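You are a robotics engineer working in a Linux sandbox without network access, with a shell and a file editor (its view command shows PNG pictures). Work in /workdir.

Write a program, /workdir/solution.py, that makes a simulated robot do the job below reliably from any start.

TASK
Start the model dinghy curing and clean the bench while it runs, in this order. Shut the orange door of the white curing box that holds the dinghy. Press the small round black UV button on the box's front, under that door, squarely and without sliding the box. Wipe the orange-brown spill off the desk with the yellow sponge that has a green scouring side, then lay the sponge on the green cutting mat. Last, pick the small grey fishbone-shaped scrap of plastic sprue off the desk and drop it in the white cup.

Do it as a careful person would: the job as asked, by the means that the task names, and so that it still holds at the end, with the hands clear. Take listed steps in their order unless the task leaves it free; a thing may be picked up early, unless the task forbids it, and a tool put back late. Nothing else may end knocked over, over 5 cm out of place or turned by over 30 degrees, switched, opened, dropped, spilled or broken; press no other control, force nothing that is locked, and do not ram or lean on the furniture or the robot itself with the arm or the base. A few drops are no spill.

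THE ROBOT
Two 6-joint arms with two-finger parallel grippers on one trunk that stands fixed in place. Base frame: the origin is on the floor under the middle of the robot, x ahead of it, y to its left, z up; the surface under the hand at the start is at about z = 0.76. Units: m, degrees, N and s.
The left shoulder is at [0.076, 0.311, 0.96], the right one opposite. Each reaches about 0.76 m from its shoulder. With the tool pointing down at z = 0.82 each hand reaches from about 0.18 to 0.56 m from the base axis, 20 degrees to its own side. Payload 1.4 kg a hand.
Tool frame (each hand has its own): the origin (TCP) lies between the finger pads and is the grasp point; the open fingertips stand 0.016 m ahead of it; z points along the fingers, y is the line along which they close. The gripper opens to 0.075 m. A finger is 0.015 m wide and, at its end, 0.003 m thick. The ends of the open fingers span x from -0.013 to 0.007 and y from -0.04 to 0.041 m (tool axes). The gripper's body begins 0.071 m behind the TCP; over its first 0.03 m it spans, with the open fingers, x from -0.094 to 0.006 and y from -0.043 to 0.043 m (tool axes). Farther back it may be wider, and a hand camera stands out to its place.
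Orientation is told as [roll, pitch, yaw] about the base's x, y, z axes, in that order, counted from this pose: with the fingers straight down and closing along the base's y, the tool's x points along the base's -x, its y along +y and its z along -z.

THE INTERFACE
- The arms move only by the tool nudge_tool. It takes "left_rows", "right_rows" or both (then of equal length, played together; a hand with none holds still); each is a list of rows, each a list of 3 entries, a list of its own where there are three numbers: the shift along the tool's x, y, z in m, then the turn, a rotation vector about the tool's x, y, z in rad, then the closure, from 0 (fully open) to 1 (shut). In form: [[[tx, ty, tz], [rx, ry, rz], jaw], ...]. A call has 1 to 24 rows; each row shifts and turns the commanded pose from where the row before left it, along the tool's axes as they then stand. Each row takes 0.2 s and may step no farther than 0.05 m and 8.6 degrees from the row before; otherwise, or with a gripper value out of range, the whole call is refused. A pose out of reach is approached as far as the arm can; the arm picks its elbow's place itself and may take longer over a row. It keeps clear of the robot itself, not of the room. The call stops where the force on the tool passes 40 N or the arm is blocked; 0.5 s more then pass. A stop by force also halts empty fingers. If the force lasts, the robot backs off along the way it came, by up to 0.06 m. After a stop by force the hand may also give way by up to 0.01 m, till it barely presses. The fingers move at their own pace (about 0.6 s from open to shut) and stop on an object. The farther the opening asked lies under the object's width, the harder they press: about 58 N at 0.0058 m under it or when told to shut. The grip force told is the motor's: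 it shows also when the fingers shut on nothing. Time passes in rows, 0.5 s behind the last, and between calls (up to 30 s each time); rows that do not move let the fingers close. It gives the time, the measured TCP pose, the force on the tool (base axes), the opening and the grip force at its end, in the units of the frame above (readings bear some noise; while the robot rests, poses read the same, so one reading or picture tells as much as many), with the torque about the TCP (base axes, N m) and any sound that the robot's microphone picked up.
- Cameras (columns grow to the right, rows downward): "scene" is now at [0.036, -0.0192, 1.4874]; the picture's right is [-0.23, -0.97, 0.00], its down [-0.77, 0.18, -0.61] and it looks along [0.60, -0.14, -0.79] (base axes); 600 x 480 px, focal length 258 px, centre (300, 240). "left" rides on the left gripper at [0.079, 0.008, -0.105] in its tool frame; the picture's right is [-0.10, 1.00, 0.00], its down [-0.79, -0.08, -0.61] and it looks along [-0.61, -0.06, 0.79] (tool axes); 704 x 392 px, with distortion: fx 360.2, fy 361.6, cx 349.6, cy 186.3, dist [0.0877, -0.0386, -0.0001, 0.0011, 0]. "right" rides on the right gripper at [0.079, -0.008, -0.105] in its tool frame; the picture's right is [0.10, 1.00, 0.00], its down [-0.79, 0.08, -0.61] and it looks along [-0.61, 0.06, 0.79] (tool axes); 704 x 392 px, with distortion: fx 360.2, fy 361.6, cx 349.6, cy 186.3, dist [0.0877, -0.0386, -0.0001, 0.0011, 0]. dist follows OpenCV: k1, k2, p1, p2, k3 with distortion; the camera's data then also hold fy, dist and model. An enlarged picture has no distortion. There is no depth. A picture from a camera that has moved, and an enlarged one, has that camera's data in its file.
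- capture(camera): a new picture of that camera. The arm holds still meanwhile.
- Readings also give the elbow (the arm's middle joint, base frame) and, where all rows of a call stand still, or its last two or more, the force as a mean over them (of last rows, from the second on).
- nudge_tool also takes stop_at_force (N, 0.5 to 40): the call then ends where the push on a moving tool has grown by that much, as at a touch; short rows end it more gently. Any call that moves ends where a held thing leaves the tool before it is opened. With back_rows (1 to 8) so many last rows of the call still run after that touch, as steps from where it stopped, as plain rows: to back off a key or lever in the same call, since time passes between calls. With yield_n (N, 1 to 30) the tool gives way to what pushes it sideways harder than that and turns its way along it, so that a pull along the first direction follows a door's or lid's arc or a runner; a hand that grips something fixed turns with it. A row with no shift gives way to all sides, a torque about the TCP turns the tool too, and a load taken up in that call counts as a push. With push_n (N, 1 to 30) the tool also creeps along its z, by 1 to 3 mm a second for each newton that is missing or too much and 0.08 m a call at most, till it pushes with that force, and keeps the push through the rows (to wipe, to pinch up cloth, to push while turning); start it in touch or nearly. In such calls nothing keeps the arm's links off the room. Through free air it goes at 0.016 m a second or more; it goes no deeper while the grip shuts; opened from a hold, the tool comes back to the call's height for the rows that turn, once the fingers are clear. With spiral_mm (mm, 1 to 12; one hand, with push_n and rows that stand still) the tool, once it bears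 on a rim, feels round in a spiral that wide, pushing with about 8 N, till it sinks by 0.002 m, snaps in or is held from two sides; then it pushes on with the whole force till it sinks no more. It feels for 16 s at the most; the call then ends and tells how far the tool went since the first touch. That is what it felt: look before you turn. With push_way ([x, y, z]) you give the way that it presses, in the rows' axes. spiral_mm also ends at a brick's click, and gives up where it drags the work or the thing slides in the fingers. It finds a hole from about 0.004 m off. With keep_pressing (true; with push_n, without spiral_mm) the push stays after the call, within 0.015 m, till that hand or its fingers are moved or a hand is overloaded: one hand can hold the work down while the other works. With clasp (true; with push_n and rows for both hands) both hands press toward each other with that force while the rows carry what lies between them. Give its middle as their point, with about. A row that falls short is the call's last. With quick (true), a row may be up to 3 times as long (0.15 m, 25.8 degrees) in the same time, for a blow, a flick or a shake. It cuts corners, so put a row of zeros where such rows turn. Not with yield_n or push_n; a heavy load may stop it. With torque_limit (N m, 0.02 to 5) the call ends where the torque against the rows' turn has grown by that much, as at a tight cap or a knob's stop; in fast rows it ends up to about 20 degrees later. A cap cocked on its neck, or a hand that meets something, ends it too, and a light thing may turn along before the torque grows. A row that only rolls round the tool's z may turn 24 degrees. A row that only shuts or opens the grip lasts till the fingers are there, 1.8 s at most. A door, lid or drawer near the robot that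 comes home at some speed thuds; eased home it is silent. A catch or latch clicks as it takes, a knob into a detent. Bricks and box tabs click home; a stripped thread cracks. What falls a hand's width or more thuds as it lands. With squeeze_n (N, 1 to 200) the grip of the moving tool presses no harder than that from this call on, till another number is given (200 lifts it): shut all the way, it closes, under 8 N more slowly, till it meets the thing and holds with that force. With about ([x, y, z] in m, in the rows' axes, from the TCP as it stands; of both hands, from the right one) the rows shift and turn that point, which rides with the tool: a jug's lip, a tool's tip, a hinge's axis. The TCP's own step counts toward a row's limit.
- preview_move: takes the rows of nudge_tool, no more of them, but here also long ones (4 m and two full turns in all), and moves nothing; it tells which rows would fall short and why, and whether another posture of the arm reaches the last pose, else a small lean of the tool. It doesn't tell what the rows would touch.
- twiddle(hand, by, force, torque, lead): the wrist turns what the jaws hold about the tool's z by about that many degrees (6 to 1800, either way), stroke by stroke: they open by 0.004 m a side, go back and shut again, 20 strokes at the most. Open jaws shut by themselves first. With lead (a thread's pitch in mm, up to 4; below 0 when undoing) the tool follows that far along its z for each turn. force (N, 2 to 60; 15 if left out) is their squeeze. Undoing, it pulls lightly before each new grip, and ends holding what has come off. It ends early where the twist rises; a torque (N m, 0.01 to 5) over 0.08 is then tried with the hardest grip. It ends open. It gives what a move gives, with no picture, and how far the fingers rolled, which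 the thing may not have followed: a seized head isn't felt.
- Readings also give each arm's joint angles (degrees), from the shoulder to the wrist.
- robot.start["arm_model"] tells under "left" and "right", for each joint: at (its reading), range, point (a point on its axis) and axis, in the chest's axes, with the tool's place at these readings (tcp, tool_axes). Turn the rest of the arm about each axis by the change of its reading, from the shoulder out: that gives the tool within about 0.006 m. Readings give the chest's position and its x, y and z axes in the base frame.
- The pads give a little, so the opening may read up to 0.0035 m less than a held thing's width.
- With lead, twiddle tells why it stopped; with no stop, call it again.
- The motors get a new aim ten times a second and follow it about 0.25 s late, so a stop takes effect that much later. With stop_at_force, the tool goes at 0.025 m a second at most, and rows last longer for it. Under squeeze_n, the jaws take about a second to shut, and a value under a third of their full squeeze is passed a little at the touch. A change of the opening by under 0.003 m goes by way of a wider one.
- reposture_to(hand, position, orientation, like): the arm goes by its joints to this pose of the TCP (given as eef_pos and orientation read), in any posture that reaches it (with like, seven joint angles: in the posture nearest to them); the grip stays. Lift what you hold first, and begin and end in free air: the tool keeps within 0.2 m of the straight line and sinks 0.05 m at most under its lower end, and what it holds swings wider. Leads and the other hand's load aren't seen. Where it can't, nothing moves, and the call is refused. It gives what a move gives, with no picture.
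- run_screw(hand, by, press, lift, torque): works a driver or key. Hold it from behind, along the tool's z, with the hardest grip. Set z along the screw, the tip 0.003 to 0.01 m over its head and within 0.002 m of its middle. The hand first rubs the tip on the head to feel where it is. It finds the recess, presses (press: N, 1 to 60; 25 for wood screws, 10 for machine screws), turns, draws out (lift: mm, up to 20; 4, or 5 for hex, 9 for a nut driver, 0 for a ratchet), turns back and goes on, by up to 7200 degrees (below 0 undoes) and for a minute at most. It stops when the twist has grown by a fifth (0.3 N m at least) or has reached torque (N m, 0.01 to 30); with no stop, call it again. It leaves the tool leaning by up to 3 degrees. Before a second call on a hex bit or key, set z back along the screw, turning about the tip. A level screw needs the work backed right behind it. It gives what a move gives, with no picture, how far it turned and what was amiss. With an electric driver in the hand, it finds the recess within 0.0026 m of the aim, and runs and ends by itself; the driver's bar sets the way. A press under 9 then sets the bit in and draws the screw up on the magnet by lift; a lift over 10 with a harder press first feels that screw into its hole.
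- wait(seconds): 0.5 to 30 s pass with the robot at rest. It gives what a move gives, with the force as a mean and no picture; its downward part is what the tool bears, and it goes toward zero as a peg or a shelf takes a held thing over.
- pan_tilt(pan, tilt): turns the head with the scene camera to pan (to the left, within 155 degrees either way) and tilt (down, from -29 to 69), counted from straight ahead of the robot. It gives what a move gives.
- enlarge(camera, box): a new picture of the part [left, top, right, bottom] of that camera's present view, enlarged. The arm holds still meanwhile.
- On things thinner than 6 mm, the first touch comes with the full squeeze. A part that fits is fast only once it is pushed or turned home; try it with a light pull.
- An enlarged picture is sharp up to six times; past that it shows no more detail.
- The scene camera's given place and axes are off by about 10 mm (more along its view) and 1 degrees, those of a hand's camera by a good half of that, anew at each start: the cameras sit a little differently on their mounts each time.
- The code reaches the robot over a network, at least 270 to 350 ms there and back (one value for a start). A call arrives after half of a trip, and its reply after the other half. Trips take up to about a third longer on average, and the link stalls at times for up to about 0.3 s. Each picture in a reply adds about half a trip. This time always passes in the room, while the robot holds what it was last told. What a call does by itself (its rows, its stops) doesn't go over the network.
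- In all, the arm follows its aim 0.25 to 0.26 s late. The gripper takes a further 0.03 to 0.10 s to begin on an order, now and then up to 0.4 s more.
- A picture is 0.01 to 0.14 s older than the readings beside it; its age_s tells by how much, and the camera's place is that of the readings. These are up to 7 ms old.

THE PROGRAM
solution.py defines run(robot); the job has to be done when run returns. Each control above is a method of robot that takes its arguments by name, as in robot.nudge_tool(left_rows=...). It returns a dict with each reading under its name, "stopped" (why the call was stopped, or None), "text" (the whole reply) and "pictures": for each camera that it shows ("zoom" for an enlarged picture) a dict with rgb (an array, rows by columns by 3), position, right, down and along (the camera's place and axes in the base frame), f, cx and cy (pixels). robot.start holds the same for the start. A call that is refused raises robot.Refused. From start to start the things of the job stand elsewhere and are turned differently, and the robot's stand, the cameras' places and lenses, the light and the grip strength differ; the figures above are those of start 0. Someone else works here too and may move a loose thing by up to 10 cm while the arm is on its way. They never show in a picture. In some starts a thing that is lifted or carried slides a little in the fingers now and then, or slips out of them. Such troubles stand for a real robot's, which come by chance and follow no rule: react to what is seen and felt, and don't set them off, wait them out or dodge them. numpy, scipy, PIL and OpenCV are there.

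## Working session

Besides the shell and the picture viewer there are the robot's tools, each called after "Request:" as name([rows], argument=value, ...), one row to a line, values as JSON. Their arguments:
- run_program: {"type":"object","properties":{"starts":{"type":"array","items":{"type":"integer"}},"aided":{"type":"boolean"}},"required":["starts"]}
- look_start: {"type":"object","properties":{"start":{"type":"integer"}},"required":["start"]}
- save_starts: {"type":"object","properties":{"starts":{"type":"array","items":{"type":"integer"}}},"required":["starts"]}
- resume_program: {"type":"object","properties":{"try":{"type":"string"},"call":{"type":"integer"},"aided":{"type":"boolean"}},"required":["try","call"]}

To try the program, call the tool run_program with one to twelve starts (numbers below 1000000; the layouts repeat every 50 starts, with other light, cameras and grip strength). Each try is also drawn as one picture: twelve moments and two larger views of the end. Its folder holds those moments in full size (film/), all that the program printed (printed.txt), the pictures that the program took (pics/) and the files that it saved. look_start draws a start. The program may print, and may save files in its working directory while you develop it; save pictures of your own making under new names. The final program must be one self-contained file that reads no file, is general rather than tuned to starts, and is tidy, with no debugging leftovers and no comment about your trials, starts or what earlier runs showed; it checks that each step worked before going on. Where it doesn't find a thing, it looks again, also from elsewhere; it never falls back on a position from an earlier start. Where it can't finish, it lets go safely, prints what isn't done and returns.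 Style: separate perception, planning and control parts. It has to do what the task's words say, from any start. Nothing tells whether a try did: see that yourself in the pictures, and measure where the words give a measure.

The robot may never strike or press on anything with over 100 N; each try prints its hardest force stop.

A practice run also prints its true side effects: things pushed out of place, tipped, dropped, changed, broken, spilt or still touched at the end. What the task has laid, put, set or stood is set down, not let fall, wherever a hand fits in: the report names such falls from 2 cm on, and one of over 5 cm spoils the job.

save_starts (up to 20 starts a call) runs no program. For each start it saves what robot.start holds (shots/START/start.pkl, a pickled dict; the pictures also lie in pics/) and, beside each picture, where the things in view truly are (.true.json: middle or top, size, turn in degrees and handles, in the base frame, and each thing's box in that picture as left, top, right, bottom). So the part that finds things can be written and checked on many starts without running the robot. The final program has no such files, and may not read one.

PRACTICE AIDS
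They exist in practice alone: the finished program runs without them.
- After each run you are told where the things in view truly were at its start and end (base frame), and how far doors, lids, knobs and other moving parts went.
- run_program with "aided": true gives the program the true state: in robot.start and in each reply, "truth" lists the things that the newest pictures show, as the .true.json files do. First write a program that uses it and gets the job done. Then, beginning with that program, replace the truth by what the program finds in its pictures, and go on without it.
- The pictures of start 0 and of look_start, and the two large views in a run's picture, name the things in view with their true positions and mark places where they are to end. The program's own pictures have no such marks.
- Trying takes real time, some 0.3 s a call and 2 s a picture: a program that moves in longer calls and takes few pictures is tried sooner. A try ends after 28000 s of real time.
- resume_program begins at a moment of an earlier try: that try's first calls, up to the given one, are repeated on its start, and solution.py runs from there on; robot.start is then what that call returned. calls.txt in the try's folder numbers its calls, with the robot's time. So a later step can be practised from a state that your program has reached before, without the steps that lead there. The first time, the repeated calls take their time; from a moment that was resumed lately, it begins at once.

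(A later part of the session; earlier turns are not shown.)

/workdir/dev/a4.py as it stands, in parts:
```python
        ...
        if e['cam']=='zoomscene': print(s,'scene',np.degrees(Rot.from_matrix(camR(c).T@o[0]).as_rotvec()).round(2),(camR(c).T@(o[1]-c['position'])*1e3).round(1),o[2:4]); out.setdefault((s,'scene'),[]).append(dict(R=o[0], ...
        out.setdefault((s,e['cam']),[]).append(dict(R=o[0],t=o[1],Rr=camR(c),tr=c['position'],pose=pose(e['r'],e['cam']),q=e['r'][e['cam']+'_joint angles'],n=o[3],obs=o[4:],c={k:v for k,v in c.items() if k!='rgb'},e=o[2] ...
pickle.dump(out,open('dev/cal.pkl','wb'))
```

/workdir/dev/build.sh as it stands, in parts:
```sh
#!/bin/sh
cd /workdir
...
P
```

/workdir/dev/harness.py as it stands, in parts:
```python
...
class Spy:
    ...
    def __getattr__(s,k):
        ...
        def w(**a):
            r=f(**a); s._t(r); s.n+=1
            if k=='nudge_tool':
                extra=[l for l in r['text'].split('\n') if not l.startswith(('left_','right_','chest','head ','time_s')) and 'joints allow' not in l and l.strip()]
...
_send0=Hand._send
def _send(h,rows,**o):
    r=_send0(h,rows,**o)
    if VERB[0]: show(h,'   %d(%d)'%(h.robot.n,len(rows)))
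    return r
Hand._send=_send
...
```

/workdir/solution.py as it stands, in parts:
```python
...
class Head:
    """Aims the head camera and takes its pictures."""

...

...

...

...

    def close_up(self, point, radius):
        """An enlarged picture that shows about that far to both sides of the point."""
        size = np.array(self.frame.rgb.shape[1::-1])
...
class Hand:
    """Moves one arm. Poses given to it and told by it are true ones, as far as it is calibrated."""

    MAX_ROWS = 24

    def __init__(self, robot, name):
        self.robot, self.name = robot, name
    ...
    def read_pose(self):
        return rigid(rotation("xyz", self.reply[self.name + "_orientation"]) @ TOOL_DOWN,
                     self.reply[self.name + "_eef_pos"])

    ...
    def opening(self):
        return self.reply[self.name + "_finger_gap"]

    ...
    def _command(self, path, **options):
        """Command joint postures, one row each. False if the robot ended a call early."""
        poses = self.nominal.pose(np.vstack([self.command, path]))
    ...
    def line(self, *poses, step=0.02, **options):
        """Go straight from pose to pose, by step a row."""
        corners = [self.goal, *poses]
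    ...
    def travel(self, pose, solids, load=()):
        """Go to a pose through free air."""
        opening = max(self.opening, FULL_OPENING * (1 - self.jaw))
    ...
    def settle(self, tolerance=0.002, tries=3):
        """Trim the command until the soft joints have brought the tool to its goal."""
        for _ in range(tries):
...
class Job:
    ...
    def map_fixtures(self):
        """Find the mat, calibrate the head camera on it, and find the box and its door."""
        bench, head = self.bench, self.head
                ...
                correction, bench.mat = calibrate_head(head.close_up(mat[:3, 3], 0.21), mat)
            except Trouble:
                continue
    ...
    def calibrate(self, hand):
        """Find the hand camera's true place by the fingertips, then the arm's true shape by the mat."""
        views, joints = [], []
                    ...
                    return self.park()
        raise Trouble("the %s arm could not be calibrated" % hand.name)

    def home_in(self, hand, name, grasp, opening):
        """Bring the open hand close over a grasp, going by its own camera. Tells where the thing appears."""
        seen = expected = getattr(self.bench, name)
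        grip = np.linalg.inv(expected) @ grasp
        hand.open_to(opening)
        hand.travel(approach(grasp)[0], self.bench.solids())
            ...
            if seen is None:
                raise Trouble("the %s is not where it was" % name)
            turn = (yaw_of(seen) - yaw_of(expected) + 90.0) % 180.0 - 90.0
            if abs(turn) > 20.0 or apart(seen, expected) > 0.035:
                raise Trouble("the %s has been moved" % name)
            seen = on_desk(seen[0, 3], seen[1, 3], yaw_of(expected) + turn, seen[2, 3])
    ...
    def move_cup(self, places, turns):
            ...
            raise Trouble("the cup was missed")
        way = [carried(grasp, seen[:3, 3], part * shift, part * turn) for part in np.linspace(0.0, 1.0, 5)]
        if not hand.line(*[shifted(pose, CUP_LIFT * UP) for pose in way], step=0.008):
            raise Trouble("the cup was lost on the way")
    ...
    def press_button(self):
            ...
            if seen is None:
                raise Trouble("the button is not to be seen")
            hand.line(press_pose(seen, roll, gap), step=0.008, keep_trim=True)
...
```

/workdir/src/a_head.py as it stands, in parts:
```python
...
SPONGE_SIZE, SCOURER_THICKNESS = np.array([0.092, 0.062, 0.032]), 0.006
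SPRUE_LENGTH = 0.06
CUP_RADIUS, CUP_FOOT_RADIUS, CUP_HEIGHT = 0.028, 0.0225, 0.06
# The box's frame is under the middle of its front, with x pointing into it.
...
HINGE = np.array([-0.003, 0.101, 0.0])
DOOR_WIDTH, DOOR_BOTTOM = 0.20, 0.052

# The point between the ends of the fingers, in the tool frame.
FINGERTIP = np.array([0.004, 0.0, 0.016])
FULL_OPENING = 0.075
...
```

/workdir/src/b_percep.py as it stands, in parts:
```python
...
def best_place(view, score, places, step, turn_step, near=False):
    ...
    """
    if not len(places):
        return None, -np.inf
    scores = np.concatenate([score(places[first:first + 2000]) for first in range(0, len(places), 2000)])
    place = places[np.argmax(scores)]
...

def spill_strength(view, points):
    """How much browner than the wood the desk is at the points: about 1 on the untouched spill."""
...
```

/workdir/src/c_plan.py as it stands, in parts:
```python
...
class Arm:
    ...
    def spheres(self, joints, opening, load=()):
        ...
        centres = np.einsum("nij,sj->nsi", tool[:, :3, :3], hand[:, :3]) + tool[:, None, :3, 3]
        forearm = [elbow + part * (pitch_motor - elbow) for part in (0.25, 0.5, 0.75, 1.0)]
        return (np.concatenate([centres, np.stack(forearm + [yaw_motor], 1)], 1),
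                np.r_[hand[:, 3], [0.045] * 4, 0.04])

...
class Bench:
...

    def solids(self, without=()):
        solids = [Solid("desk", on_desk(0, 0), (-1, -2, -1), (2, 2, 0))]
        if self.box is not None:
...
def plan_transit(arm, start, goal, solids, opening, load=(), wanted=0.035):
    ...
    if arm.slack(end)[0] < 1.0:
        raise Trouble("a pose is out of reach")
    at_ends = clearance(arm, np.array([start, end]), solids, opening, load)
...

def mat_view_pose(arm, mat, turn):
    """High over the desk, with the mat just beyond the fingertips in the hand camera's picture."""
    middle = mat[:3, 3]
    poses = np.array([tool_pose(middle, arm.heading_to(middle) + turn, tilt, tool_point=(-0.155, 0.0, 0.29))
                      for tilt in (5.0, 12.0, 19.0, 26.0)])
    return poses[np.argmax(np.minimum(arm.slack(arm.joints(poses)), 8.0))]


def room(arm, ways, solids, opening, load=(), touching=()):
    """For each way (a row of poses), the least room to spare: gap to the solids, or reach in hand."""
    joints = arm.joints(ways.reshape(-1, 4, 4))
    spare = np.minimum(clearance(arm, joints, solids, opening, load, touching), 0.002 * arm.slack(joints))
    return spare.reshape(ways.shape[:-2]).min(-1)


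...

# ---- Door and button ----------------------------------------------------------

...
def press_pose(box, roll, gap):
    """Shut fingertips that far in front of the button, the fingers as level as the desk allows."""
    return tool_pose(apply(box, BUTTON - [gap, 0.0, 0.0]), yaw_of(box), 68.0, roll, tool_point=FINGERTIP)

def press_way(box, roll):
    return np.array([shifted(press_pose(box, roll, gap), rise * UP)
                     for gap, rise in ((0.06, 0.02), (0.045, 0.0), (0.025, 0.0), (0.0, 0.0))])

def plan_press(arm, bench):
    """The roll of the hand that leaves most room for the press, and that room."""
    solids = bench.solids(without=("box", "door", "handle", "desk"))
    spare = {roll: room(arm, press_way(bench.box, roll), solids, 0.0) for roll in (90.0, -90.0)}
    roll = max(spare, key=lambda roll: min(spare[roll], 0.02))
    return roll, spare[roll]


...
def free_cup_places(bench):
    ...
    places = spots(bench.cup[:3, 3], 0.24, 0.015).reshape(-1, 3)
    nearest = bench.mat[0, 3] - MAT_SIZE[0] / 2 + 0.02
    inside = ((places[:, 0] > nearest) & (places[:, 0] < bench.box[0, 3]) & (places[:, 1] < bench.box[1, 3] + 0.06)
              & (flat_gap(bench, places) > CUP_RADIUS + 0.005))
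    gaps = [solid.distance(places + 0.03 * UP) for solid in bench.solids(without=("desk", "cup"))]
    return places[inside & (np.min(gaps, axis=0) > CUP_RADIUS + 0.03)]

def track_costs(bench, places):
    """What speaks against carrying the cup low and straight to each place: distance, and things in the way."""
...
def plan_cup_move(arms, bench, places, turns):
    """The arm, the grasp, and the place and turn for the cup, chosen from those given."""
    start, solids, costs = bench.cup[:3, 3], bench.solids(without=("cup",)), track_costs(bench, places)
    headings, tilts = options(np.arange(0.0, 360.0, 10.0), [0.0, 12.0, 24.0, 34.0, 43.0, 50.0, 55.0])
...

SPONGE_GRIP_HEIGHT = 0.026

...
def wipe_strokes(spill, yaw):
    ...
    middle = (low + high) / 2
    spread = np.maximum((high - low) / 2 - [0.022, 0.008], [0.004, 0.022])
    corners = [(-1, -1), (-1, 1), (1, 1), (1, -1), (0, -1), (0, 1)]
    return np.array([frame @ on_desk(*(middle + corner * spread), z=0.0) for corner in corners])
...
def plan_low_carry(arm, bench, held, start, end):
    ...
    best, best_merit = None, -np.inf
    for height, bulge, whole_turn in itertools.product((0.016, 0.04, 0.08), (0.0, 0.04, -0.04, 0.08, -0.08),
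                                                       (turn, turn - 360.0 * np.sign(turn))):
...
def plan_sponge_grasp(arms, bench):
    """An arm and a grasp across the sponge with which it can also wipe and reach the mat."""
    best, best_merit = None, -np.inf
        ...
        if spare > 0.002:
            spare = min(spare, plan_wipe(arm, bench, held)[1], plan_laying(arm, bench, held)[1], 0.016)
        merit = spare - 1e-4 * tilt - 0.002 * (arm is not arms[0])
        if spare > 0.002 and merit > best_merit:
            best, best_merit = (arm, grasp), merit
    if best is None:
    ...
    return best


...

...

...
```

View /workdir/dev/h.png

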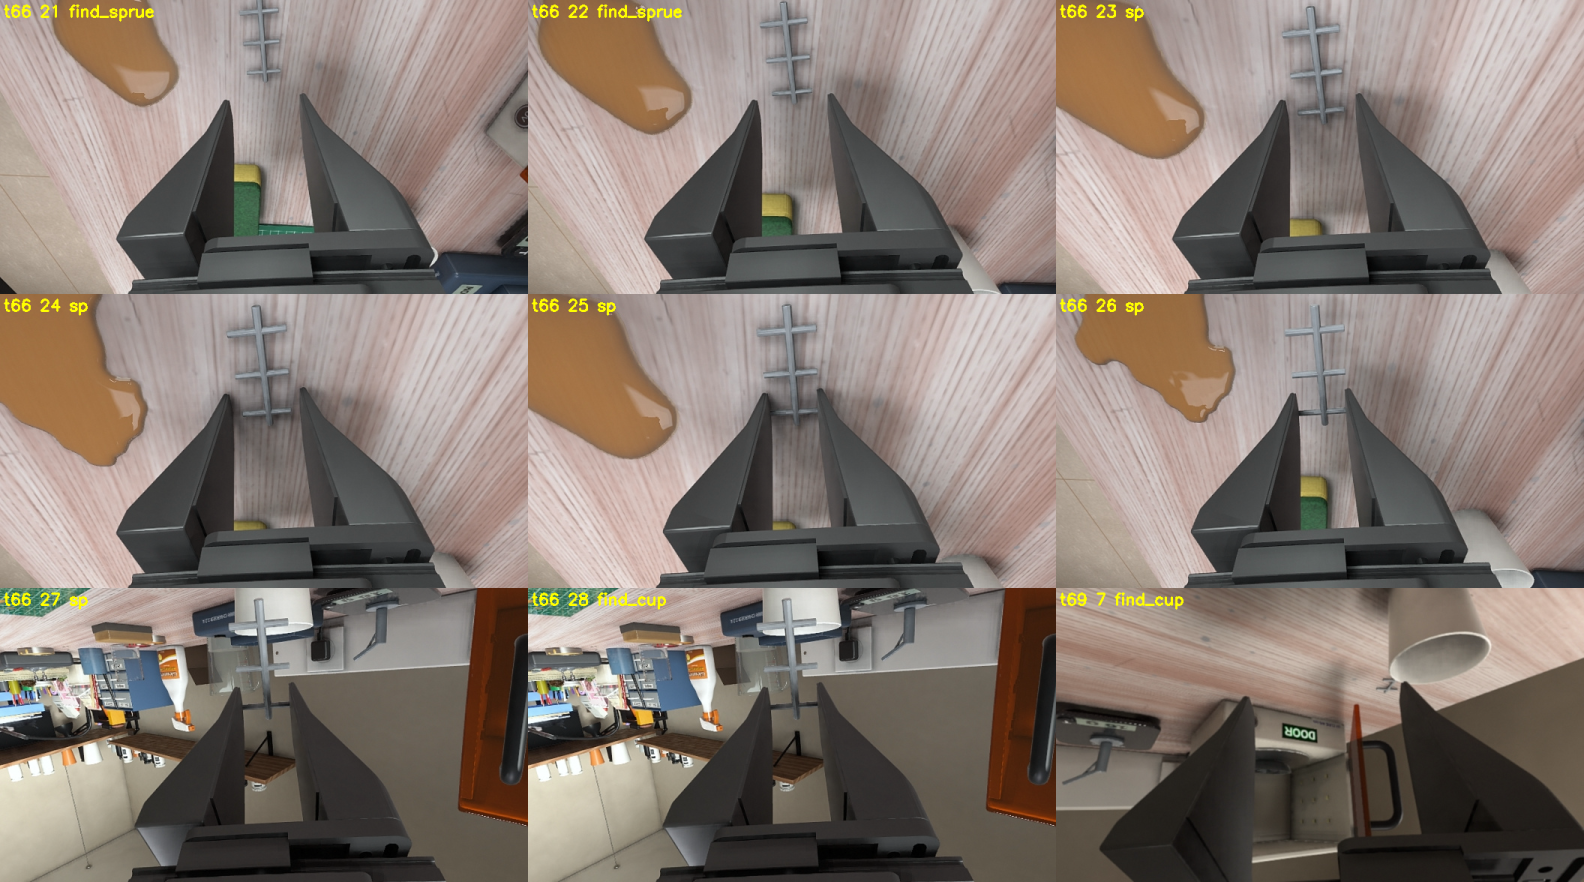

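```bash
cd /workdir; cp -r src src_bak1; python3 - <<'E'
import re
# ---------------- perception
s=open('src/b_percep.py').read()
s=s[:s.index('def spill_strength')]+'''def read_display(view, box):
    """The pattern on the box's display, scaled so that the product of two like ones sums to 1."""
    steps = np.linspace(-0.85, 0.85, 40)
    pattern = view.sample(view.light, apply(box, DISPLAY + grid([0.0], *np.outer(DISPLAY_HALF, steps))[0]))
    pattern = cv2.GaussianBlur(pattern, (0, 0), 1.0) - pattern.mean()
    return pattern / np.linalg.norm(pattern)


def is_wet(view, points):
    """Where on a grid of points the desk is brown with spill."""
    brown = (view.green > -0.45) & (view.green < 0.3 * view.blue + 0.12) & (view.light > -0.8)
    return view.sample(-view.blue * brown, points) > 0.2


def find_spill(view, around, reach):
    """Points on and closely round the largest brown patch of the desk."""
    points = spots(around, reach, SPILL_GRID)
    patch = largest_patch(cv2.morphologyEx(is_wet(view, points).astype(np.uint8), cv2.MORPH_OPEN, np.ones((5, 5))))
    if patch.sum() * SPILL_GRID ** 2 < 0.001:
        return None
    return points[cv2.dilate(patch.astype(np.uint8), np.ones((7, 7))) > 0]
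'''
open('src/b_percep.py','w').write(s)

s=open('src/a_head.py').read()
s=s.replace("SPRUE_LENGTH = 0.06\n","SPRUE_LENGTH, RIB_SPACING = 0.06, 0.021\n")
s=s.replace("DOOR_WIDTH, DOOR_BOTTOM = 0.20, 0.052\n","DOOR_WIDTH, DOOR_BOTTOM = 0.20, 0.052\nSPILL_GRID = 0.003\n")
s=s.replace("# The point between the ends of the fingers, in the tool frame.\nFINGERTIP = np.array([0.004, 0.0, 0.016])","# Between the ends of the fingers, in the tool frame: their foremost point, and the middle of their width.\nFINGERTIP, PAD_END = np.array([0.004, 0.0, 0.016]), np.array([0.0, 0.0, 0.016])")
open('src/a_head.py','w').write(s)

# ---------------- planning
s=open('src/c_plan.py').read()
s=s.replace("\n\n\n\n\ndef room","\n\n\ndef room")
s=s.replace("for part in (0.25, 0.5, 0.75, 1.0)]\n        return (np.concatenate([centres","for part in np.linspace(0.0, 1.0, 5)]\n        return (np.concatenate([centres").replace("[0.045] * 4","[0.045] * 5")
s=s.replace('''def mat_view_pose(arm, mat, turn):
    """High over the desk, with the mat just beyond the fingertips in the hand camera's picture."""
    middle = mat[:3, 3]
    poses = np.array([tool_pose(middle, arm.heading_to(middle) + turn, tilt, tool_point=(-0.155, 0.0, 0.29))
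                      for tilt in (5.0, 12.0, 19.0, 26.0)])
''','''def overview_pose(arm, middle, turn):
    """High over the desk, with middle just beyond the fingertips in the hand camera's picture."""
    poses = tool_pose(middle, arm.heading_to(middle) + turn, [5.0, 12.0, 19.0, 26.0], tool_point=(-0.155, 0.0, 0.29))
''')
s=s.replace('''# ---- Door and button''','''def hidden_part(arm, joints, load, eye, points):
    """For each posture, the share of the points that the arm hides from the eye."""
    centres, radii = arm.spheres(np.nan_to_num(joints), FULL_OPENING, load)
    sights = (points - eye) / np.linalg.norm(points - eye, axis=1, keepdims=True)
    squared_miss = ((centres - eye) ** 2).sum(-1, keepdims=True) - ((centres - eye) @ sights.T) ** 2
    return (squared_miss < (radii[:, None] + 0.01) ** 2).any(1).mean(1)


def plan_step_aside(arm, bench, tool, load, eye, points):
    """A pose near the tool's, as high and still over the desk, that lets the eye see the points."""
    here = tool[:3, 3]
    xs, ys, turns = options(np.arange(-0.18, 0.19, 0.03), np.arange(-0.27, 0.28, 0.03), [0.0, -40.0, 40.0])
    poses = rigid(rotation("z", turns[:, None]) @ tool[:3, :3], here + np.c_[xs, ys, 0 * xs])
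    solids = bench.solids(without=("desk", "sponge"))
    usable = bench.is_over_desk(poses[:, :3, 3]) & (room(arm, poses[:, None], solids, 0.06, load) > 0.012)
    cost = hidden_part(arm, arm.joints(poses), load, eye, points) + 0.2 * np.hypot(xs, ys) + 1e-4 * np.abs(turns)
    return poses[np.argmin(np.where(usable, cost, np.inf))] if usable.any() else tool


# ---- Door and button''')
s=s.replace('''    def solids(self, without=()):
''','''    def is_over_desk(self, points):
        """Within the stretch of desk between the near side of the mat and the front and left side of the box."""
        return ((points[..., 0] > self.mat[0, 3] - MAT_SIZE[0] / 2 - 0.03) & (points[..., 0] < self.box[0, 3])
                & (points[..., 1] < self.box[1, 3] + BOX_SIZE[1] / 2))

    def solids(self, without=()):
''')
s=s.replace("yaw_of(box), 68.0, roll","yaw_of(box), 72.0, roll").replace("((0.06, 0.02), (0.045, 0.0), (0.025, 0.0), (0.0, 0.0))","((0.06, 0.025), (0.045, 0.008), (0.025, 0.0), (0.0, 0.0))")
s=s.replace('''    """The roll of the hand that leaves most room for the press, and that room."""''','''    """The roll of the hand that leaves most room for the press."""''')
s=s.replace('''    spare = {roll: room(arm, press_way(bench.box, roll), solids, 0.0) for roll in (90.0, -90.0)}
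    roll = max(spare, key=lambda roll: min(spare[roll], 0.02))
    return roll, spare[roll]
''','''    return max((90.0, -90.0), key=lambda roll: min(room(arm, press_way(bench.box, roll), solids, 0.0), 0.02))
''')
s=s.replace('''    nearest = bench.mat[0, 3] - MAT_SIZE[0] / 2 + 0.02
    inside = ((places[:, 0] > nearest) & (places[:, 0] < bench.box[0, 3]) & (places[:, 1] < bench.box[1, 3] + 0.06)
              & (flat_gap(bench, places) > CUP_RADIUS + 0.005))
''','''    inside = bench.is_over_desk(places + [-0.04, 0.04, 0.0]) & bench.is_over_desk(places)
    inside &= flat_gap(bench, places) > CUP_RADIUS + 0.005
''')
s=s.replace('''def track_costs(''','''def cup_places_clear_of(arm, bench, points):
    """Free places well away from the points and well within the arm's reach."""
    places = free_cup_places(bench)
    away = np.linalg.norm(places[:, None] - points, axis=-1).min(1) > 0.15
    return places[away & (np.abs(np.linalg.norm((places - arm.base)[:, :2], axis=1) - 0.5) < 0.14)]


def track_costs(''')
s=s.replace('''    start, solids, costs = bench.cup[:3, 3]''','''    if not len(places):
        raise Trouble("there is no free place for the cup")
    start, solids, costs = bench.cup[:3, 3]''')
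s=s.replace("spread = np.maximum((high - low) / 2 - [0.022, 0.008], [0.004, 0.022])","spread = np.maximum((high - low) / 2 - [0.022, 0.0], [0.008, 0.03])")
s=s.replace("corners = [(-1, -1), (-1, 1), (1, 1), (1, -1), (0, -1), (0, 1)]","corners = [(-1, -1), (-1, 1), (1, 1), (1, -1), (0, -1), (0, 1)]")
s=s.replace("itertools.product((0.016, 0.04, 0.08)","itertools.product((SPONGE_LIFT, 0.045, 0.08)").replace("SPONGE_GRIP_HEIGHT = 0.026","SPONGE_GRIP_HEIGHT, SPONGE_LIFT = 0.026, 0.022")
s=s.replace('''    """An arm and a grasp across the sponge with which it can also wipe and reach the mat."""''','''    """An arm and a grasp across the sponge with which it can also wipe and reach the mat; None if there is none."""''')
s=s.replace('''            spare = min(spare, plan_wipe(arm, bench, held)[1], plan_laying(arm, bench, held)[1], 0.016)
''','''            spare = min(spare, plan_laying(arm, bench, held)[1], 0.016)
        if spare > 0.002 and len(bench.spill):
            spare = min(spare, plan_wipe(arm, bench, held)[1])
''')
s=s.replace('''        if spare > 0.002 and merit > best_merit:
            best, best_merit = (arm, grasp), merit
    if best is None:
        raise Trouble("there is no room to take the sponge")
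    return best
''','''        if spare > 0.005 and merit > best_merit:
            best, best_merit = (arm, grasp), merit
    return best
''')
s=s[:s.index('SPRUE_GRIP, SPRUE_OPENING')]+'''SPRUE_OPENING = 0.044


def sprue_load(held):
    return [(*apply(held, [x, 0.0, 0.002]), 0.013) for x in (-RIB_SPACING, 0.0, RIB_SPACING)]


def drop_ways(cup, held, headings, tilts):
    """Tool poses that slide the held sprue end first into the cup's mouth."""
    mouth = cup[:3, 3] + CUP_HEIGHT * UP
    low_end = np.sign(held[0, 0])
    poses = [tool_pose(mouth + rise * UP, headings, tilts, tool_point=apply(held, [low_end * along, 0.0, 0.002]))
             for rise, along in ((0.04, 0.02), (0.012, 0.02), (0.0, 0.002))]
    return np.stack(poses, -3)


def plan_drop(arm, bench, held):
    """The way into the cup, with the sprue hanging as steeply as there is room for, and that room."""
    headings, tilts = options(arm.heading_to(bench.cup[:3, 3]) + np.arange(-60.0, 61.0, 10.0),
                              np.arange(35.0, 81.0, 5.0))
    ways = drop_ways(bench.cup, held, headings, tilts)
    steepness = np.degrees(np.arcsin(np.abs((ways[:, 0] @ held)[:, 2, 0])))
    spare = room(arm, ways, bench.solids(without=("cup",)), SPRUE_OPENING)
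    spare = np.where(steepness > 44.0, np.minimum(spare, 0.02), -1.0)
    best = np.argmax(spare + 4e-4 * np.minimum(steepness, 62.0) - 2e-5 * np.abs(headings - np.median(headings)))
    return ways[best], spare[best]


def plan_cup_view(arm, bench, held, drop):
    """Near the drop pose and turned much like it, with the cup beside the sprue in the hand camera's picture."""
    heading = np.degrees(np.arctan2(drop[1, 2], drop[0, 2]))
    poses = np.concatenate([tool_pose(bench.cup[:3, 3] + CUP_HEIGHT / 2 * UP, heading, [45.0, 38.0, 30.0, 52.0],
                                      tool_point=(-0.016, aside, 0.1)) for aside in (0.055, -0.055, 0.0)])
    spare = room(arm, poses[:, None], bench.solids(), SPRUE_OPENING, sprue_load(held))
    return poses[np.argmax(np.minimum(spare, 0.016))]


def plan_sprue_grasp(arms, bench):
    """An arm that also reaches the cup, and a grasp on the tips of an end rib; None if there is none."""
    best, best_merit = None, -np.inf
    for arm, end, tilt in itertools.product(arms, (0.0, 180.0), (0.0, 8.0, -8.0, 16.0, -16.0, 24.0)):
        grasp = bench.sprue @ on_desk(0.0, 0.0, end, z=0.0) @ tool_pose([RIB_SPACING, 0.0, 0.0], 0.0, tilt,
                                                                        tool_point=PAD_END)
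        spare = min(room(arm, approach(grasp), bench.solids(), SPRUE_OPENING, touching=("desk",)), 0.012)
        if spare > 0.002:
            spare = min(spare, plan_drop(arm, bench, np.linalg.inv(grasp) @ bench.sprue)[1])
        merit = spare - 3e-4 * abs(tilt) - 0.002 * (arm is not arms[0])
        if spare > 0.002 and merit > best_merit:
            best, best_merit = (arm, grasp), merit
    return best
'''
s=s.replace("tool_pose([RIB_SPACING, 0.0, 0.0], 0.0, tilt,","tool_pose(RIB_SPACING * direction(0.0), 0.0, tilt,")
open('src/c_plan.py','w').write(s)
E
cat > src/d_ctrl.py <<'E'
# =============================================================================
# Control
# =============================================================================

class Head:
    """Aims the head camera and takes its pictures."""

    def __init__(self, robot):
        self.robot, self.correction, self.frame, self.direction = robot, np.eye(4), None, None

    @property
    def eye(self):
        return self.frame.pose[:3, 3]

    def _view(self, reply, key):
        picture = reply["pictures"][key]
        return View(picture, camera_pose(picture) @ self.correction)

    def turn(self, pan, tilt):
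        if self.direction != (pan, tilt):
            self.robot.pan_tilt(pan=pan, tilt=tilt)
            self.frame, self.direction = self._view(self.robot.capture(camera="scene"), "scene"), (pan, tilt)

    def correct(self, correction):
        self.correction = self.correction @ correction
        self.frame = self.frame.seen_from(self.frame.pose @ correction)

    def close_up(self, point, radius):
        """An enlarged picture that shows about that far to both sides of the point."""
        size = np.array(self.frame.rgb.shape[1::-1])
        depth = (point - self.eye) @ self.frame.pose[:3, 2]
        half = np.array([5, 4]) * np.clip(round(self.frame.focal[0] * radius / depth / 5), 10, 40)
        middle = np.clip(self.frame.project(point), half, size - half).astype(int)
        box = np.r_[middle - half, middle + half].tolist()
        return self._view(self.robot.enlarge(camera="scene", box=box), "zoom")


class Hand:
    """Moves one arm. Poses given to it and told by it are true ones, as far as it is calibrated.

    It keeps two postures: the aim, where the arm is meant to be, and the command, which the robot was
    given. They differ by a trim that makes up for the soft joints.
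    """

    MAX_ROWS = 24

    def __init__(self, robot, name):
        self.robot, self.name = robot, name
        self.nominal = self.arm = Arm(1 if name == "left" else -1)
        self.reply, self.jaw, self.sounds = robot.start, 0.0, ""
        self.mount = self.told_mount = np.linalg.inv(self.read_pose) @ camera_pose(robot.start["pictures"][name])
        self.aim = self.command = self.joints
        self.command_is_known = True
        self.taken_at, self.load = None, ()

    @property
    def read_pose(self):
        return rigid(rotation("xyz", self.reply[self.name + "_orientation"]) @ TOOL_DOWN,
                     self.reply[self.name + "_eef_pos"])

    @property
    def joints(self):
        return self.nominal.joints(self.read_pose)

    @property
    def pose(self):
        return self.arm.pose(self.joints)

    @property
    def goal(self):
        return self.arm.pose(self.aim)

    @property
    def opening(self):
        return self.reply[self.name + "_finger_gap"]

    @property
    def is_holding(self):
        return self.taken_at is not None and self.opening > 0.012

    def look(self):
        picture = self.robot.capture(camera=self.name)["pictures"][self.name]
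        return View(picture, self.pose @ self.mount)

    def _send(self, rows, **options):
        self.reply = self.robot.nudge_tool(**{self.name + "_rows": rows}, **options)
        self.sounds = " ".join(line for line in self.reply["text"].splitlines() if line.startswith("heard"))
        if self.reply["stopped"] or "out of reach" in self.reply["text"]:
            self.aim = self.command = self.joints
            self.command_is_known = False
            raise Trouble("the %s arm was stopped: %s" % (self.name, self.reply["stopped"] or "out of reach"))

    def _command(self, path):
        """Command joint postures, one row each."""
        path = np.clip(path, Arm.LOW + 0.5, Arm.HIGH - 0.5)
        poses = self.nominal.pose(np.vstack([self.command, path]))
        poses = np.concatenate([poses[:1]] + [between(a, b, 0.048, 8.4) for a, b in zip(poses, poses[1:])])
        steps = np.linalg.inv(poses[:-1]) @ poses[1:]
        turns = Rotation.from_matrix(steps[:, :3, :3]).as_rotvec()
        rows = [[shift.tolist(), turn.tolist(), self.jaw] for shift, turn in zip(steps[:, :3, 3], turns)]
        for first in range(0, len(rows), self.MAX_ROWS):
            self._send(rows[first:first + self.MAX_ROWS])
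        self.command = path[-1]

    def follow(self, path, keep_trim=False):
        """Run along joint postures. The trim is kept or faded out."""
        if self.arm.slack(path).min() < 0.0:
            raise Trouble("a pose is out of reach")
        fade = np.ones(len(path)) if keep_trim else np.linspace(1, 0, len(path) + 1)[1:]
        self._command(path + fade[:, None] * (self.command - self.aim))
        self.aim = path[-1]
        if self.taken_at is not None and not self.is_holding:
            raise Trouble("the %s hand has lost what it held" % self.name)

    def line(self, *poses, step=0.02, keep_trim=False):
        """Go straight from pose to pose, by step a row."""
        corners = [self.goal, *poses]
        way = np.concatenate([between(a, b, step, 6.0) for a, b in zip(corners, corners[1:])])
        self.follow(self.arm.joints(way), keep_trim)

    def travel(self, pose, solids):
        """Go to a pose through free air."""
        opening = max(self.opening, FULL_OPENING * (1 - self.jaw))
        path = plan_transit(self.arm, self.aim, pose, solids, opening, self.load)
        self.follow(np.vstack([path[1:-1:2], path[-1]]))

    def settle(self, tolerance=0.003, tries=2):
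        """Trim the command until the soft joints have brought the tool to its goal."""
        for _ in range(tries):
            if np.linalg.norm(self.pose[:3, 3] - self.goal[:3, 3]) > tolerance:
                trim = self.command - self.aim + 0.75 * (self.aim - self.joints)
                self._command(self.aim + np.clip(trim, -4.0, 4.0)[None])

    def renew_command(self):
        """After a stop the robot's command is only roughly known: give the aim as an absolute pose."""
        pose = self.nominal.pose(self.aim)
        angles = Rotation.from_matrix(pose[:3, :3] @ TOOL_DOWN).as_euler("xyz", degrees=True)
        self.reply = self.robot.reposture_to(hand=self.name, position=pose[:3, 3].tolist(),
                                             orientation=angles.tolist(), like=self.reply[self.name + "_joint angles"])
        self.command, self.command_is_known = self.aim, True

    def open_to(self, opening):
        self.jaw, self.taken_at, self.load = float(np.clip(1 - opening / FULL_OPENING, 0, 1)), None, ()
        self._send([[[0, 0, 0], [0, 0, 0], self.jaw]] * 2)

    def grip(self, name, force, narrowest, widest):
        """Shut the fingers with that force on a thing whose width lies between the two."""
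        self.jaw = 1.0
        self._send([[[0, 0, 0], [0, 0, 0], self.jaw]] * 4, squeeze_n=force)
        self.taken_at = self.pose
        if not narrowest < self.opening < widest:
            raise Trouble("the %s was missed" % name)
E
cat > src/e_job.py <<'E'
# =============================================================================
# The job
# =============================================================================

HEAD_DIRECTIONS = ((3.0, 55.0), (25.0, 50.0), (-20.0, 50.0), (3.0, 42.0))
FINDERS = {"cup": find_cup, "sponge": find_sponge, "sprue": find_sprue}
DOOR_SHUT = 2.0
FEW_DROPS = 8
TRIES = 8


class Job:
    """Each step first looks whether it is done. If not, it acts; it is then called again."""

    def __init__(self, robot):
        self.head, self.bench = Head(robot), Bench()
        self.left, self.right = Hand(robot, "left"), Hand(robot, "right")
        self.arms, self.home_direction = [], None
        self.idle_display = self.stained = None
        self.cup_home, self.cup_turn = None, 0.0
        self.sprue_released = False

    def hand_of(self, arm):
        return self.left if arm.side > 0 else self.right

    # ---- Looking ----------------------------------------------------------------

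    def park(self):
        for hand in (self.left, self.right):
            if apart(hand.goal, rest_pose(hand.arm)) > 0.05:
                hand.travel(rest_pose(hand.arm), self.bench.solids())
            if not hand.command_is_known:
                hand.renew_command()

    def box_view(self):
        return self.head.close_up(apply(self.bench.box, [-0.03, 0.0, 0.1]), 0.17)

    def map_fixtures(self):
        """Find the mat, calibrate the head camera on it, and find the box and its door."""
        bench, head = self.bench, self.head
        for direction in HEAD_DIRECTIONS:
            head.turn(*direction)
            try:
                mat = rough_mat(head.frame)
                correction, bench.mat = calibrate_head(head.close_up(mat[:3, 3], 0.21), mat)
            except Trouble:
                continue
            head.correct(correction)
            bench.box = find_box(head.frame, [0.6, 0.0], 0.45)
            if bench.box is not None:
                bench.box = find_box(self.box_view(), bench.box[:3, 3], 0.03)
            if bench.box is not None:
                self.home_direction = direction
                return
        raise Trouble("the mat or the box was not found")

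    def desk_views(self, from_elsewhere):
        """Views of the desk, each with the point that it is aimed at: by the head, and then from elsewhere."""
        mat, box = self.bench.mat[:3, 3], self.bench.box[:3, 3]
        middles = [0.5 * (mat + box) - [0.13, -0.08, 0.0], mat + [0.05, 0.05, 0.0], box - [0.25, -0.1, 0.0]]
        for middle in middles:
            yield self.head.close_up(middle, 0.3), middle
        if from_elsewhere:
            for direction in HEAD_DIRECTIONS[1:3]:
                self.head.turn(*direction)
                view = self.head.close_up(middles[0], 0.3)
                self.head.turn(*self.home_direction)
                yield view, middles[0]
            for arm, middle in itertools.product(self.arms, (box - [0.12, 0.0, 0.0], middles[0], middles[1])):
                pose = overview_pose(arm, middle, 0.0)
                if arm.slack(arm.joints(pose))[0] > 2.0:
                    self.hand_of(arm).travel(pose, self.bench.solids())
                    view = self.hand_of(arm).look()
                    self.park()
                    yield view, middle

    def survey(self, *needed):
        """With the arms parked, bring the loose things' poses up to date. Tells which were seen."""
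        self.park()
        missing = set(FINDERS)
        for count, (view, middle) in enumerate(self.desk_views(from_elsewhere=True), 1):
            for name in sorted(missing):
                pose = FINDERS[name](view, middle, 0.36)
                if pose is not None:
                    setattr(self.bench, name, pose)
                    missing.remove(name)
            if not missing or (count >= 3 and missing.isdisjoint(needed)):
                return set(FINDERS) - missing
        if not missing.isdisjoint(needed):
            raise Trouble("not found: " + ", ".join(sorted(missing.intersection(needed))))

    def map_spill(self):
        for view, middle in self.desk_views(from_elsewhere=True):
            self.stained = find_spill(view, middle, 0.25)
            if self.stained is not None:
                self.bench.spill = self.stained[is_wet(view, self.stained[None])[0]]
                return
        raise Trouble("the spill was not found")

    def look_at_spill(self):
        """Bring up to date what is left of the spill. A few drops count as none."""
        wet = self.stained[is_wet(self.head.close_up(self.stained.mean(0), 0.15), self.stained[None])[0]]
        self.bench.spill = wet if len(wet) > FEW_DROPS else wet[:0]

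    def check_cup(self, hand):
        """Before the hand goes low: is the cup, if the head can see its place, still there?"""
        if self.bench.cup is None:
            return
        place = self.bench.cup[:3, 3]
        seen = find_cup(self.head.close_up(place, 0.16), place, 0.12)
        outline = place + grid([-CUP_RADIUS, CUP_RADIUS], [-CUP_RADIUS, CUP_RADIUS], [0.0, CUP_HEIGHT]).reshape(-1, 3)
        in_sight = hidden_part(hand.arm, hand.joints, hand.load, self.head.eye, outline)[0] == 0.0
        if in_sight if seen is None else apart(seen, self.bench.cup) > 0.025:
            raise Trouble("the cup has been moved")

    def calibrate(self, hand):
        """Find the hand camera's true place by the fingertips, then the arm's true shape by the mat."""
        views, joints = [], []
        hand.open_to(FULL_OPENING)
        for turn in (-20.0, 20.0, 0.0, -35.0, 35.0):
            hand.travel(overview_pose(hand.arm, self.bench.mat[:3, 3], turn), self.bench.solids())
            views.append(hand.look())
            joints.append(hand.joints)
            mount = calibrate_mount(views, hand.told_mount, hand.opening) if len(views) > 1 else None
            if mount is not None:
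                arm = calibrate_arm(hand.arm.side, list(zip(joints, map(mat_outline, views))), mount, self.bench.mat)
                if arm is not None:
                    hand.arm, hand.mount = arm, mount
                    self.arms.append(arm)
                    return
        raise Trouble("the %s arm could not be calibrated" % hand.name)

    # ---- Taking and leaving things ----------------------------------------------

    def home_in(self, hand, name, grasp, opening):
        """Bring the open hand close over a grasp, going by its own camera.

        Tells where the thing appears to the hand, and the grasp on it there.
        """
        seen = expected = getattr(self.bench, name)
        grip = np.linalg.inv(expected) @ grasp
        hand.open_to(opening)
        hand.travel(approach(grasp)[0], self.bench.solids())
        if name != "cup":
            self.check_cup(hand)
        for reach in (0.035, 0.015, 0.015):
            before, seen = seen, FINDERS[name](hand.look(), seen[:3, 3], reach, near=True)
            if seen is None:
                raise Trouble("the %s is not where it was" % name)
            turn = (yaw_of(seen) - yaw_of(expected) + 90.0) % 180.0 - 90.0
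            if abs(turn) > 20.0 or apart(seen, expected) > 0.035:
                raise Trouble("the %s has been moved" % name)
            seen = on_desk(seen[0, 3], seen[1, 3], yaw_of(expected) + turn, seen[2, 3])
            if reach < 0.02 and apart(seen, before) < 0.004:
                break
            hand.line(approach(seen @ grip)[1], step=0.012)
        return seen, seen @ grip

    def withdraw(self, hand, opening):
        hand.open_to(opening)
        ways = [between(hand.goal, shifted(drawn_back(hand.goal, back), rise * UP), 0.012)
                for back, rise in ((0.06, 0.02), (0.05, 0.0), (0.0, 0.05), (0.02, 0.0))]
        hand.line(next((way for way in ways if hand.arm.slack(hand.arm.joints(way)).min() > 0), ways[0])[-1], step=0.012)

    def let_go(self):
        """Lower what a hand still holds to the desk, draw the hands back and park them."""
        for hand in (self.left, self.right):
            if apart(hand.goal, rest_pose(hand.arm)) < 0.05:
                continue
            if hand.is_holding:
                if abs(hand.goal[2, 2] - hand.taken_at[2, 2]) > 0.1:
                    hand.travel(shifted(hand.taken_at, 0.05 * UP), self.bench.solids())
                hand.line(shifted(hand.goal, (hand.taken_at[2, 3] - hand.goal[2, 3] - 0.002) * UP), step=0.005)
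            self.withdraw(hand, FULL_OPENING if hand.taken_at is not None else FULL_OPENING * (1 - hand.jaw))
        self.park()

    def move_cup(self, places, turns=(0.0, -30.0, 30.0, -60.0, 60.0)):
        """Carry the cup, just clear of the desk, to one of the places."""
        bench = self.bench
        arm, grasp, place, turn = plan_cup_move(self.arms, bench, places, turns)
        hand, shift = self.hand_of(arm), place - bench.cup[:3, 3]
        seen, grasp = self.home_in(hand, "cup", grasp, FULL_OPENING)
        hand.line(grasp, step=0.008)
        hand.settle()
        hand.grip("cup", 8.0, 0.044, 0.062)
        if self.cup_home is None:
            self.cup_home = bench.cup
        way = [carried(hand.pose, seen[:3, 3], part * shift, part * turn) for part in np.linspace(0.0, 1.0, 5)]
        try:
            hand.line(*[shifted(pose, CUP_LIFT * UP) for pose in way], step=0.008)
            hand.line(shifted(way[-1], -0.004 * UP), step=0.003)
            hand.settle(tries=1)
        finally:
            moved = hand.pose @ np.linalg.inv(hand.taken_at)
            bench.cup = on_desk(*apply(moved, bench.cup[:3, 3])[:2])
            self.cup_turn += yaw_of(moved)
        self.withdraw(hand, FULL_OPENING)

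    def carry_sponge(self, hand, held, end):
        start = hand.goal @ held
        hand.line(*plan_low_carry(hand.arm, self.bench, held, shifted(start, (end[2, 3] - start[2, 3]) * UP), end))

    # ---- Steps ------------------------------------------------------------------

    def get_ready(self):
        self.park()
        if self.home_direction is None:
            self.map_fixtures()
        self.bench.door_angle = find_door_angle(self.box_view(), self.bench.box) or 0.0
        if not self.arms:
            self.calibrate(self.left)
            self.park()
        if self.stained is None:
            self.map_spill()
        if len(self.arms) < 2:
            self.calibrate(self.right)
        return True

    def cup_is_clear_of_box(self):
        """Stands the cup aside if the door would hit it or it bars the way to the button."""
        bench, arm = self.bench, self.left.arm
        self.survey("cup")
        if cup_gap_to_start(arm, bench, bench.cup[None, :3, 3])[0] > 0.012:
            return True
        places = free_cup_places(bench)
        self.move_cup(places[cup_gap_to_start(arm, bench, places) > 0.025])
        return False

    def shut_door(self):
        bench, hand = self.bench, self.left
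        self.park()
        angle = find_door_angle(self.box_view(), bench.box)
        if angle is None:
            raise Trouble("the door is not to be seen")
        bench.door_angle = angle
        if angle < DOOR_SHUT:
            return True
        if not self.cup_is_clear_of_box():
            return False
        aimed = 13.0
        way = door_way(bench.box, angle + 14.0, aimed, 4.0)
        hand.open_to(0.0)
        hand.travel(drawn_back(way[0], 0.02), bench.solids())
        self.check_cup(hand)
        hand.line(*way, step=0.01)
        before = np.inf
        for _ in range(8):
            angle = find_door_angle(self.box_view(), bench.box)
            if angle is None or angle < 0.4 or before - 0.3 < angle < DOOR_SHUT or aimed < -10.0:
                break
            before, aimed = angle, aimed - (angle - 3.0 if angle > 5.0 else angle)
            hand.line(door_push_pose(bench.box, aimed), step=0.003 if angle > 5.0 else 0.001)
        bench.door_angle = angle or 0.0
        self.withdraw(hand, 0.0)
        return False

    def press_button(self):
        bench, hand = self.bench, self.left
        self.park()
        display = read_display(self.box_view(), bench.box)
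        if self.idle_display is None:
            self.idle_display = display
        if (display * self.idle_display).sum() < 0.8:
            return True
        if not self.cup_is_clear_of_box():
            return False
        roll = plan_press(hand.arm, bench)
        way = press_way(bench.box, roll)
        hand.open_to(0.0)
        hand.travel(way[0], bench.solids())
        self.check_cup(hand)
        hand.line(way[1], step=0.01)
        hand.settle()
        seen = bench.box
        for gap in (0.028, 0.008):
            seen = find_button(hand.look(), seen)
            if seen is None:
                raise Trouble("the button is not to be seen")
            hand.line(press_pose(seen, roll, gap), step=0.006, keep_trim=True)
            hand.settle(0.002)
        for gap in np.arange(0.0045, -0.01, -0.0012):
            clicked = "click" in hand.sounds
            hand.line(press_pose(seen, roll, gap), keep_trim=True)
            if clicked or (hand.goal - hand.pose)[:3, 3] @ seen[:3, 0] > 0.005:
                break
        hand.line(*[shifted(press_pose(seen, roll, gap), rise * UP) for gap, rise in ((0.015, 0.006), (0.06, 0.035))],
                  step=0.012)
        return False

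    def put_cup_back(self):
        if self.cup_home is None:
            return True
        self.survey("cup")
        if apart(self.bench.cup, self.cup_home) < 0.02 and abs(self.cup_turn) < 15.0:
            self.cup_home = None
            return True
        self.move_cup(self.cup_home[None, :3, 3], (-self.cup_turn,))
        return False

    def wipe_and_lay_sponge(self):
        bench = self.bench
        self.survey("sponge")
        if self.sponge_taken:
            self.look_at_spill()
        corners = apply(np.linalg.inv(bench.mat) @ bench.sponge, grid([-0.5, 0.5], [-0.5, 0.5], [0.0]) * SPONGE_SIZE)
        if not len(bench.spill) and (np.abs(corners[..., :2]) < MAT_SIZE[:2] / 2).all():
            return True
        plan = plan_sponge_grasp(self.arms, bench)
        if plan is None:
            self.move_cup(cup_places_clear_of(self.left.arm, bench, [bench.sponge[:3, 3], self.stained.mean(0)]))
            return False
        hand = self.hand_of(plan[0])
        seen, grasp = self.home_in(hand, "sponge", plan[1], FULL_OPENING)
        hand.line(grasp, step=0.008)
        hand.settle()
        hand.grip("sponge", 15.0, 0.025, 0.068)
        held, offset = np.linalg.inv(hand.pose) @ seen, seen[:3, 3] - bench.sponge[:3, 3]
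        hand.load, bench.sponge, self.sponge_taken = sponge_load(held), None, True
        for depth in (0.008, 0.01, 0.012, 0.014):
            if not len(bench.spill):
                break
            strokes = shifted(plan_wipe(hand.arm, bench, held)[0], offset)
            self.carry_sponge(hand, held, strokes[0])
            self.check_cup(hand)
            hand.line(*shifted(strokes @ np.linalg.inv(held), -depth * UP), step=0.01)
            aside = plan_step_aside(hand.arm, bench, shifted(hand.goal, (depth + SPONGE_LIFT) * UP), hand.load,
                                    self.head.eye, self.stained[::7])
            self.carry_sponge(hand, held, shifted(aside @ held, -SPONGE_LIFT * UP))
            self.look_at_spill()
        end = plan_laying(hand.arm, bench, held)[0]
        self.carry_sponge(hand, held, shifted(end, offset))
        hand.line(shifted(end @ np.linalg.inv(held), offset - 0.003 * UP), step=0.005)
        bench.sponge = end
        self.withdraw(hand, FULL_OPENING)
        return False

    def drop_sprue(self):
        bench = self.bench
        if self.sprue_released:
            if "sprue" not in self.survey("cup"):
                bench.sprue = None
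                return True
            self.sprue_released = False
        self.survey("sprue", "cup")
        plan = plan_sprue_grasp(self.arms, bench)
        if plan is None:
            self.move_cup(cup_places_clear_of(self.left.arm, bench, [bench.sprue[:3, 3]]))
            return False
        hand = self.hand_of(plan[0])
        seen, grasp = self.home_in(hand, "sprue", plan[1], SPRUE_OPENING)
        hand.line(shifted(grasp, 0.008 * UP), step=0.008)
        hand.settle()
        hand.line(shifted(grasp, -0.006 * UP), step=0.004, keep_trim=True)
        hand.grip("sprue", 20.0, 0.018, 0.032)
        held = np.linalg.inv(grasp) @ seen
        hand.load = sprue_load(held)
        hand.line(shifted(grasp, 0.05 * UP), step=0.008)
        way = self.aim_at_cup(hand, held)
        hand.line(shifted(hand.goal, max(way[0][2, 3] - hand.goal[2, 3], 0.0) * UP), way[0], step=0.012)
        hand.settle()
        hand.line(way[1], step=0.008)
        hand.settle()
        hand.line(way[2], step=0.005, keep_trim=True)
        hand.open_to(SPRUE_OPENING)
        self.sprue_released = True
        hand.line(shifted(hand.goal, 0.035 * UP), step=0.008)
        self.withdraw(hand, SPRUE_OPENING)
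        return False

    def aim_at_cup(self, hand, held):
        """Carry the sprue near the cup. Tells the way into it, going by the hand's camera."""
        bench = self.bench
        for _ in range(3):
            way, spare = plan_drop(hand.arm, bench, held)
            if spare < 0.002:
                raise Trouble("the cup is out of reach")
            hand.travel(plan_cup_view(hand.arm, bench, held, way[0]), bench.solids())
            seen = find_cup(hand.look(), bench.cup[:3, 3], 0.03, near=True)
            if seen is not None and apart(seen, bench.cup) < 0.03:
                return shifted(way, seen[:3, 3] - bench.cup[:3, 3])
            nearby = spots(bench.cup[:3, 3], 0.12, 0.03).reshape(-1, 3)
            hand.travel(plan_step_aside(hand.arm, bench, shifted(hand.taken_at, 0.09 * UP), hand.load,
                                        self.head.eye, nearby), bench.solids())
            seen = find_cup(self.head.close_up(bench.cup[:3, 3], 0.2), bench.cup[:3, 3], 0.15)
            if seen is None:
                break
            bench.cup = seen
        raise Trouble("the cup is not where it was")

    def attempt(self, step):
        """Call a step until it finds itself done, letting go safely after each trouble."""
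        for _ in range(TRIES):
            try:
                if step():
                    return True
            except (Trouble, self.refused) as trouble:
                print("Trouble:", trouble)
                for _ in range(3):
                    try:
                        self.let_go()
                        break
                    except (Trouble, self.refused) as trouble:
                        print("Trouble while letting go:", trouble)
        return False


def run(robot):
    job = Job(robot)
    steps = [("shut the door", job.shut_door),
             ("press the UV button", job.press_button),
             (None, job.put_cup_back),
             ("wipe the spill and lay the sponge on the mat", job.wipe_and_lay_sponge),
             ("drop the sprue in the cup", job.drop_sprue),
             ("put the cup back", job.put_cup_back)]
    ready = job.attempt(job.get_ready)
    not_done = [name for name, step in steps if not (ready and job.attempt(step)) and name]
    job.attempt(lambda: job.park() or True)
    print("Not done: " + "; ".join(not_done) if not_done else "All done.")
E
sed -i 's/        self.sprue_released = False\n\n    def hand_of/XX/' src/e_job.py
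python3 - <<'E'
s=open('/workdir/src/e_job.py').read()
s=s.replace("        self.sprue_released = False\n\n    def hand_of","        self.sponge_taken = self.sprue_released = False\n        self.refused = robot.Refused\n\n    def hand_of")
open('/workdir/src/e_job.py','w').write(s)
s=open('/workdir/dev/harness.py').read()
s=s.replace("""def _send(h,rows,**o):
    r=_send0(h,rows,**o)
    if VERB[0]: show(h,'   %d(%d)'%(h.robot.n,len(rows)))
    return r""","""def _send(h,rows,**o):
    try: _send0(h,rows,**o)
    finally:
        if VERB[0]: show(h,'   %d(%d)'%(h.robot.n,len(rows)))""")
s=s.replace("if k=='nudge_tool':","if k in ('nudge_tool','reposture_to'):")
open('/workdir/dev/harness.py','w').write(s)
E
cat > dev/full.py <<'E'
VERB[0]=True
_run0=run
def _step(name):
    f=getattr(Job,name)
    def w(j,*a,**k):
        say('==',name,'t%.0f'%NOW[0], 'call',j.head.robot.n)
        try: return f(j,*a,**k)
        except Trouble as e: say('!! Trouble',name,e); raise
    setattr(Job,name,w)
for _n in ('get_ready','shut_door','press_button','put_cup_back','wipe_and_lay_sponge','drop_sprue','move_cup','let_go','aim_at_cup'): _step(_n)
_wet0=is_wet
def is_wet(view,points):
    r=_wet0(view,points)
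    if len(points)==1: keep(view,'wet'); say(' #%d wet'%(len(LOG)-1),r.sum())
    return r
_rd0=read_display; _D=[]
def read_display(view,box):
    r=_rd0(view,box); _D.append(r); keep(view,'display'); say(' #%d display %.2f'%(len(LOG)-1,(r*_D[0]).sum())); return r
_open0=Hand.open_to
def _open(h,o):
    sp=h.taken_at is not None and h.opening<0.029 and len(h.load)==3
    if sp: keep(h.look(),'drop'); keep(JOB[0].head.close_up(JOB[0].bench.cup[:3,3]+0.06*UP,0.06),'drop')
    _open0(h,o)
Hand.open_to=_open
JOB=[]; _ji=Job.__init__
def _jinit(j,r): _ji(j,r); JOB.append(j)
Job.__init__=_jinit
def run(robot):
    try:
        _run0(Spy(robot)); j=JOB[0]; keep(j.head.close_up(j.bench.cup[:3,3]+0.04*UP,0.06),'end',cup=j.bench.cup)
    finally: save()
E
dev/build.sh harness full; python3 -m pyflakes solution.py 2>&1 | head; grep -o '"left_joint[^"]*"\|left_joint[a-z _]*' -m1 shots/0/start.pkl -a | head -2
```

```text
python3.13: No module named pyflakes
left_joint angles
```

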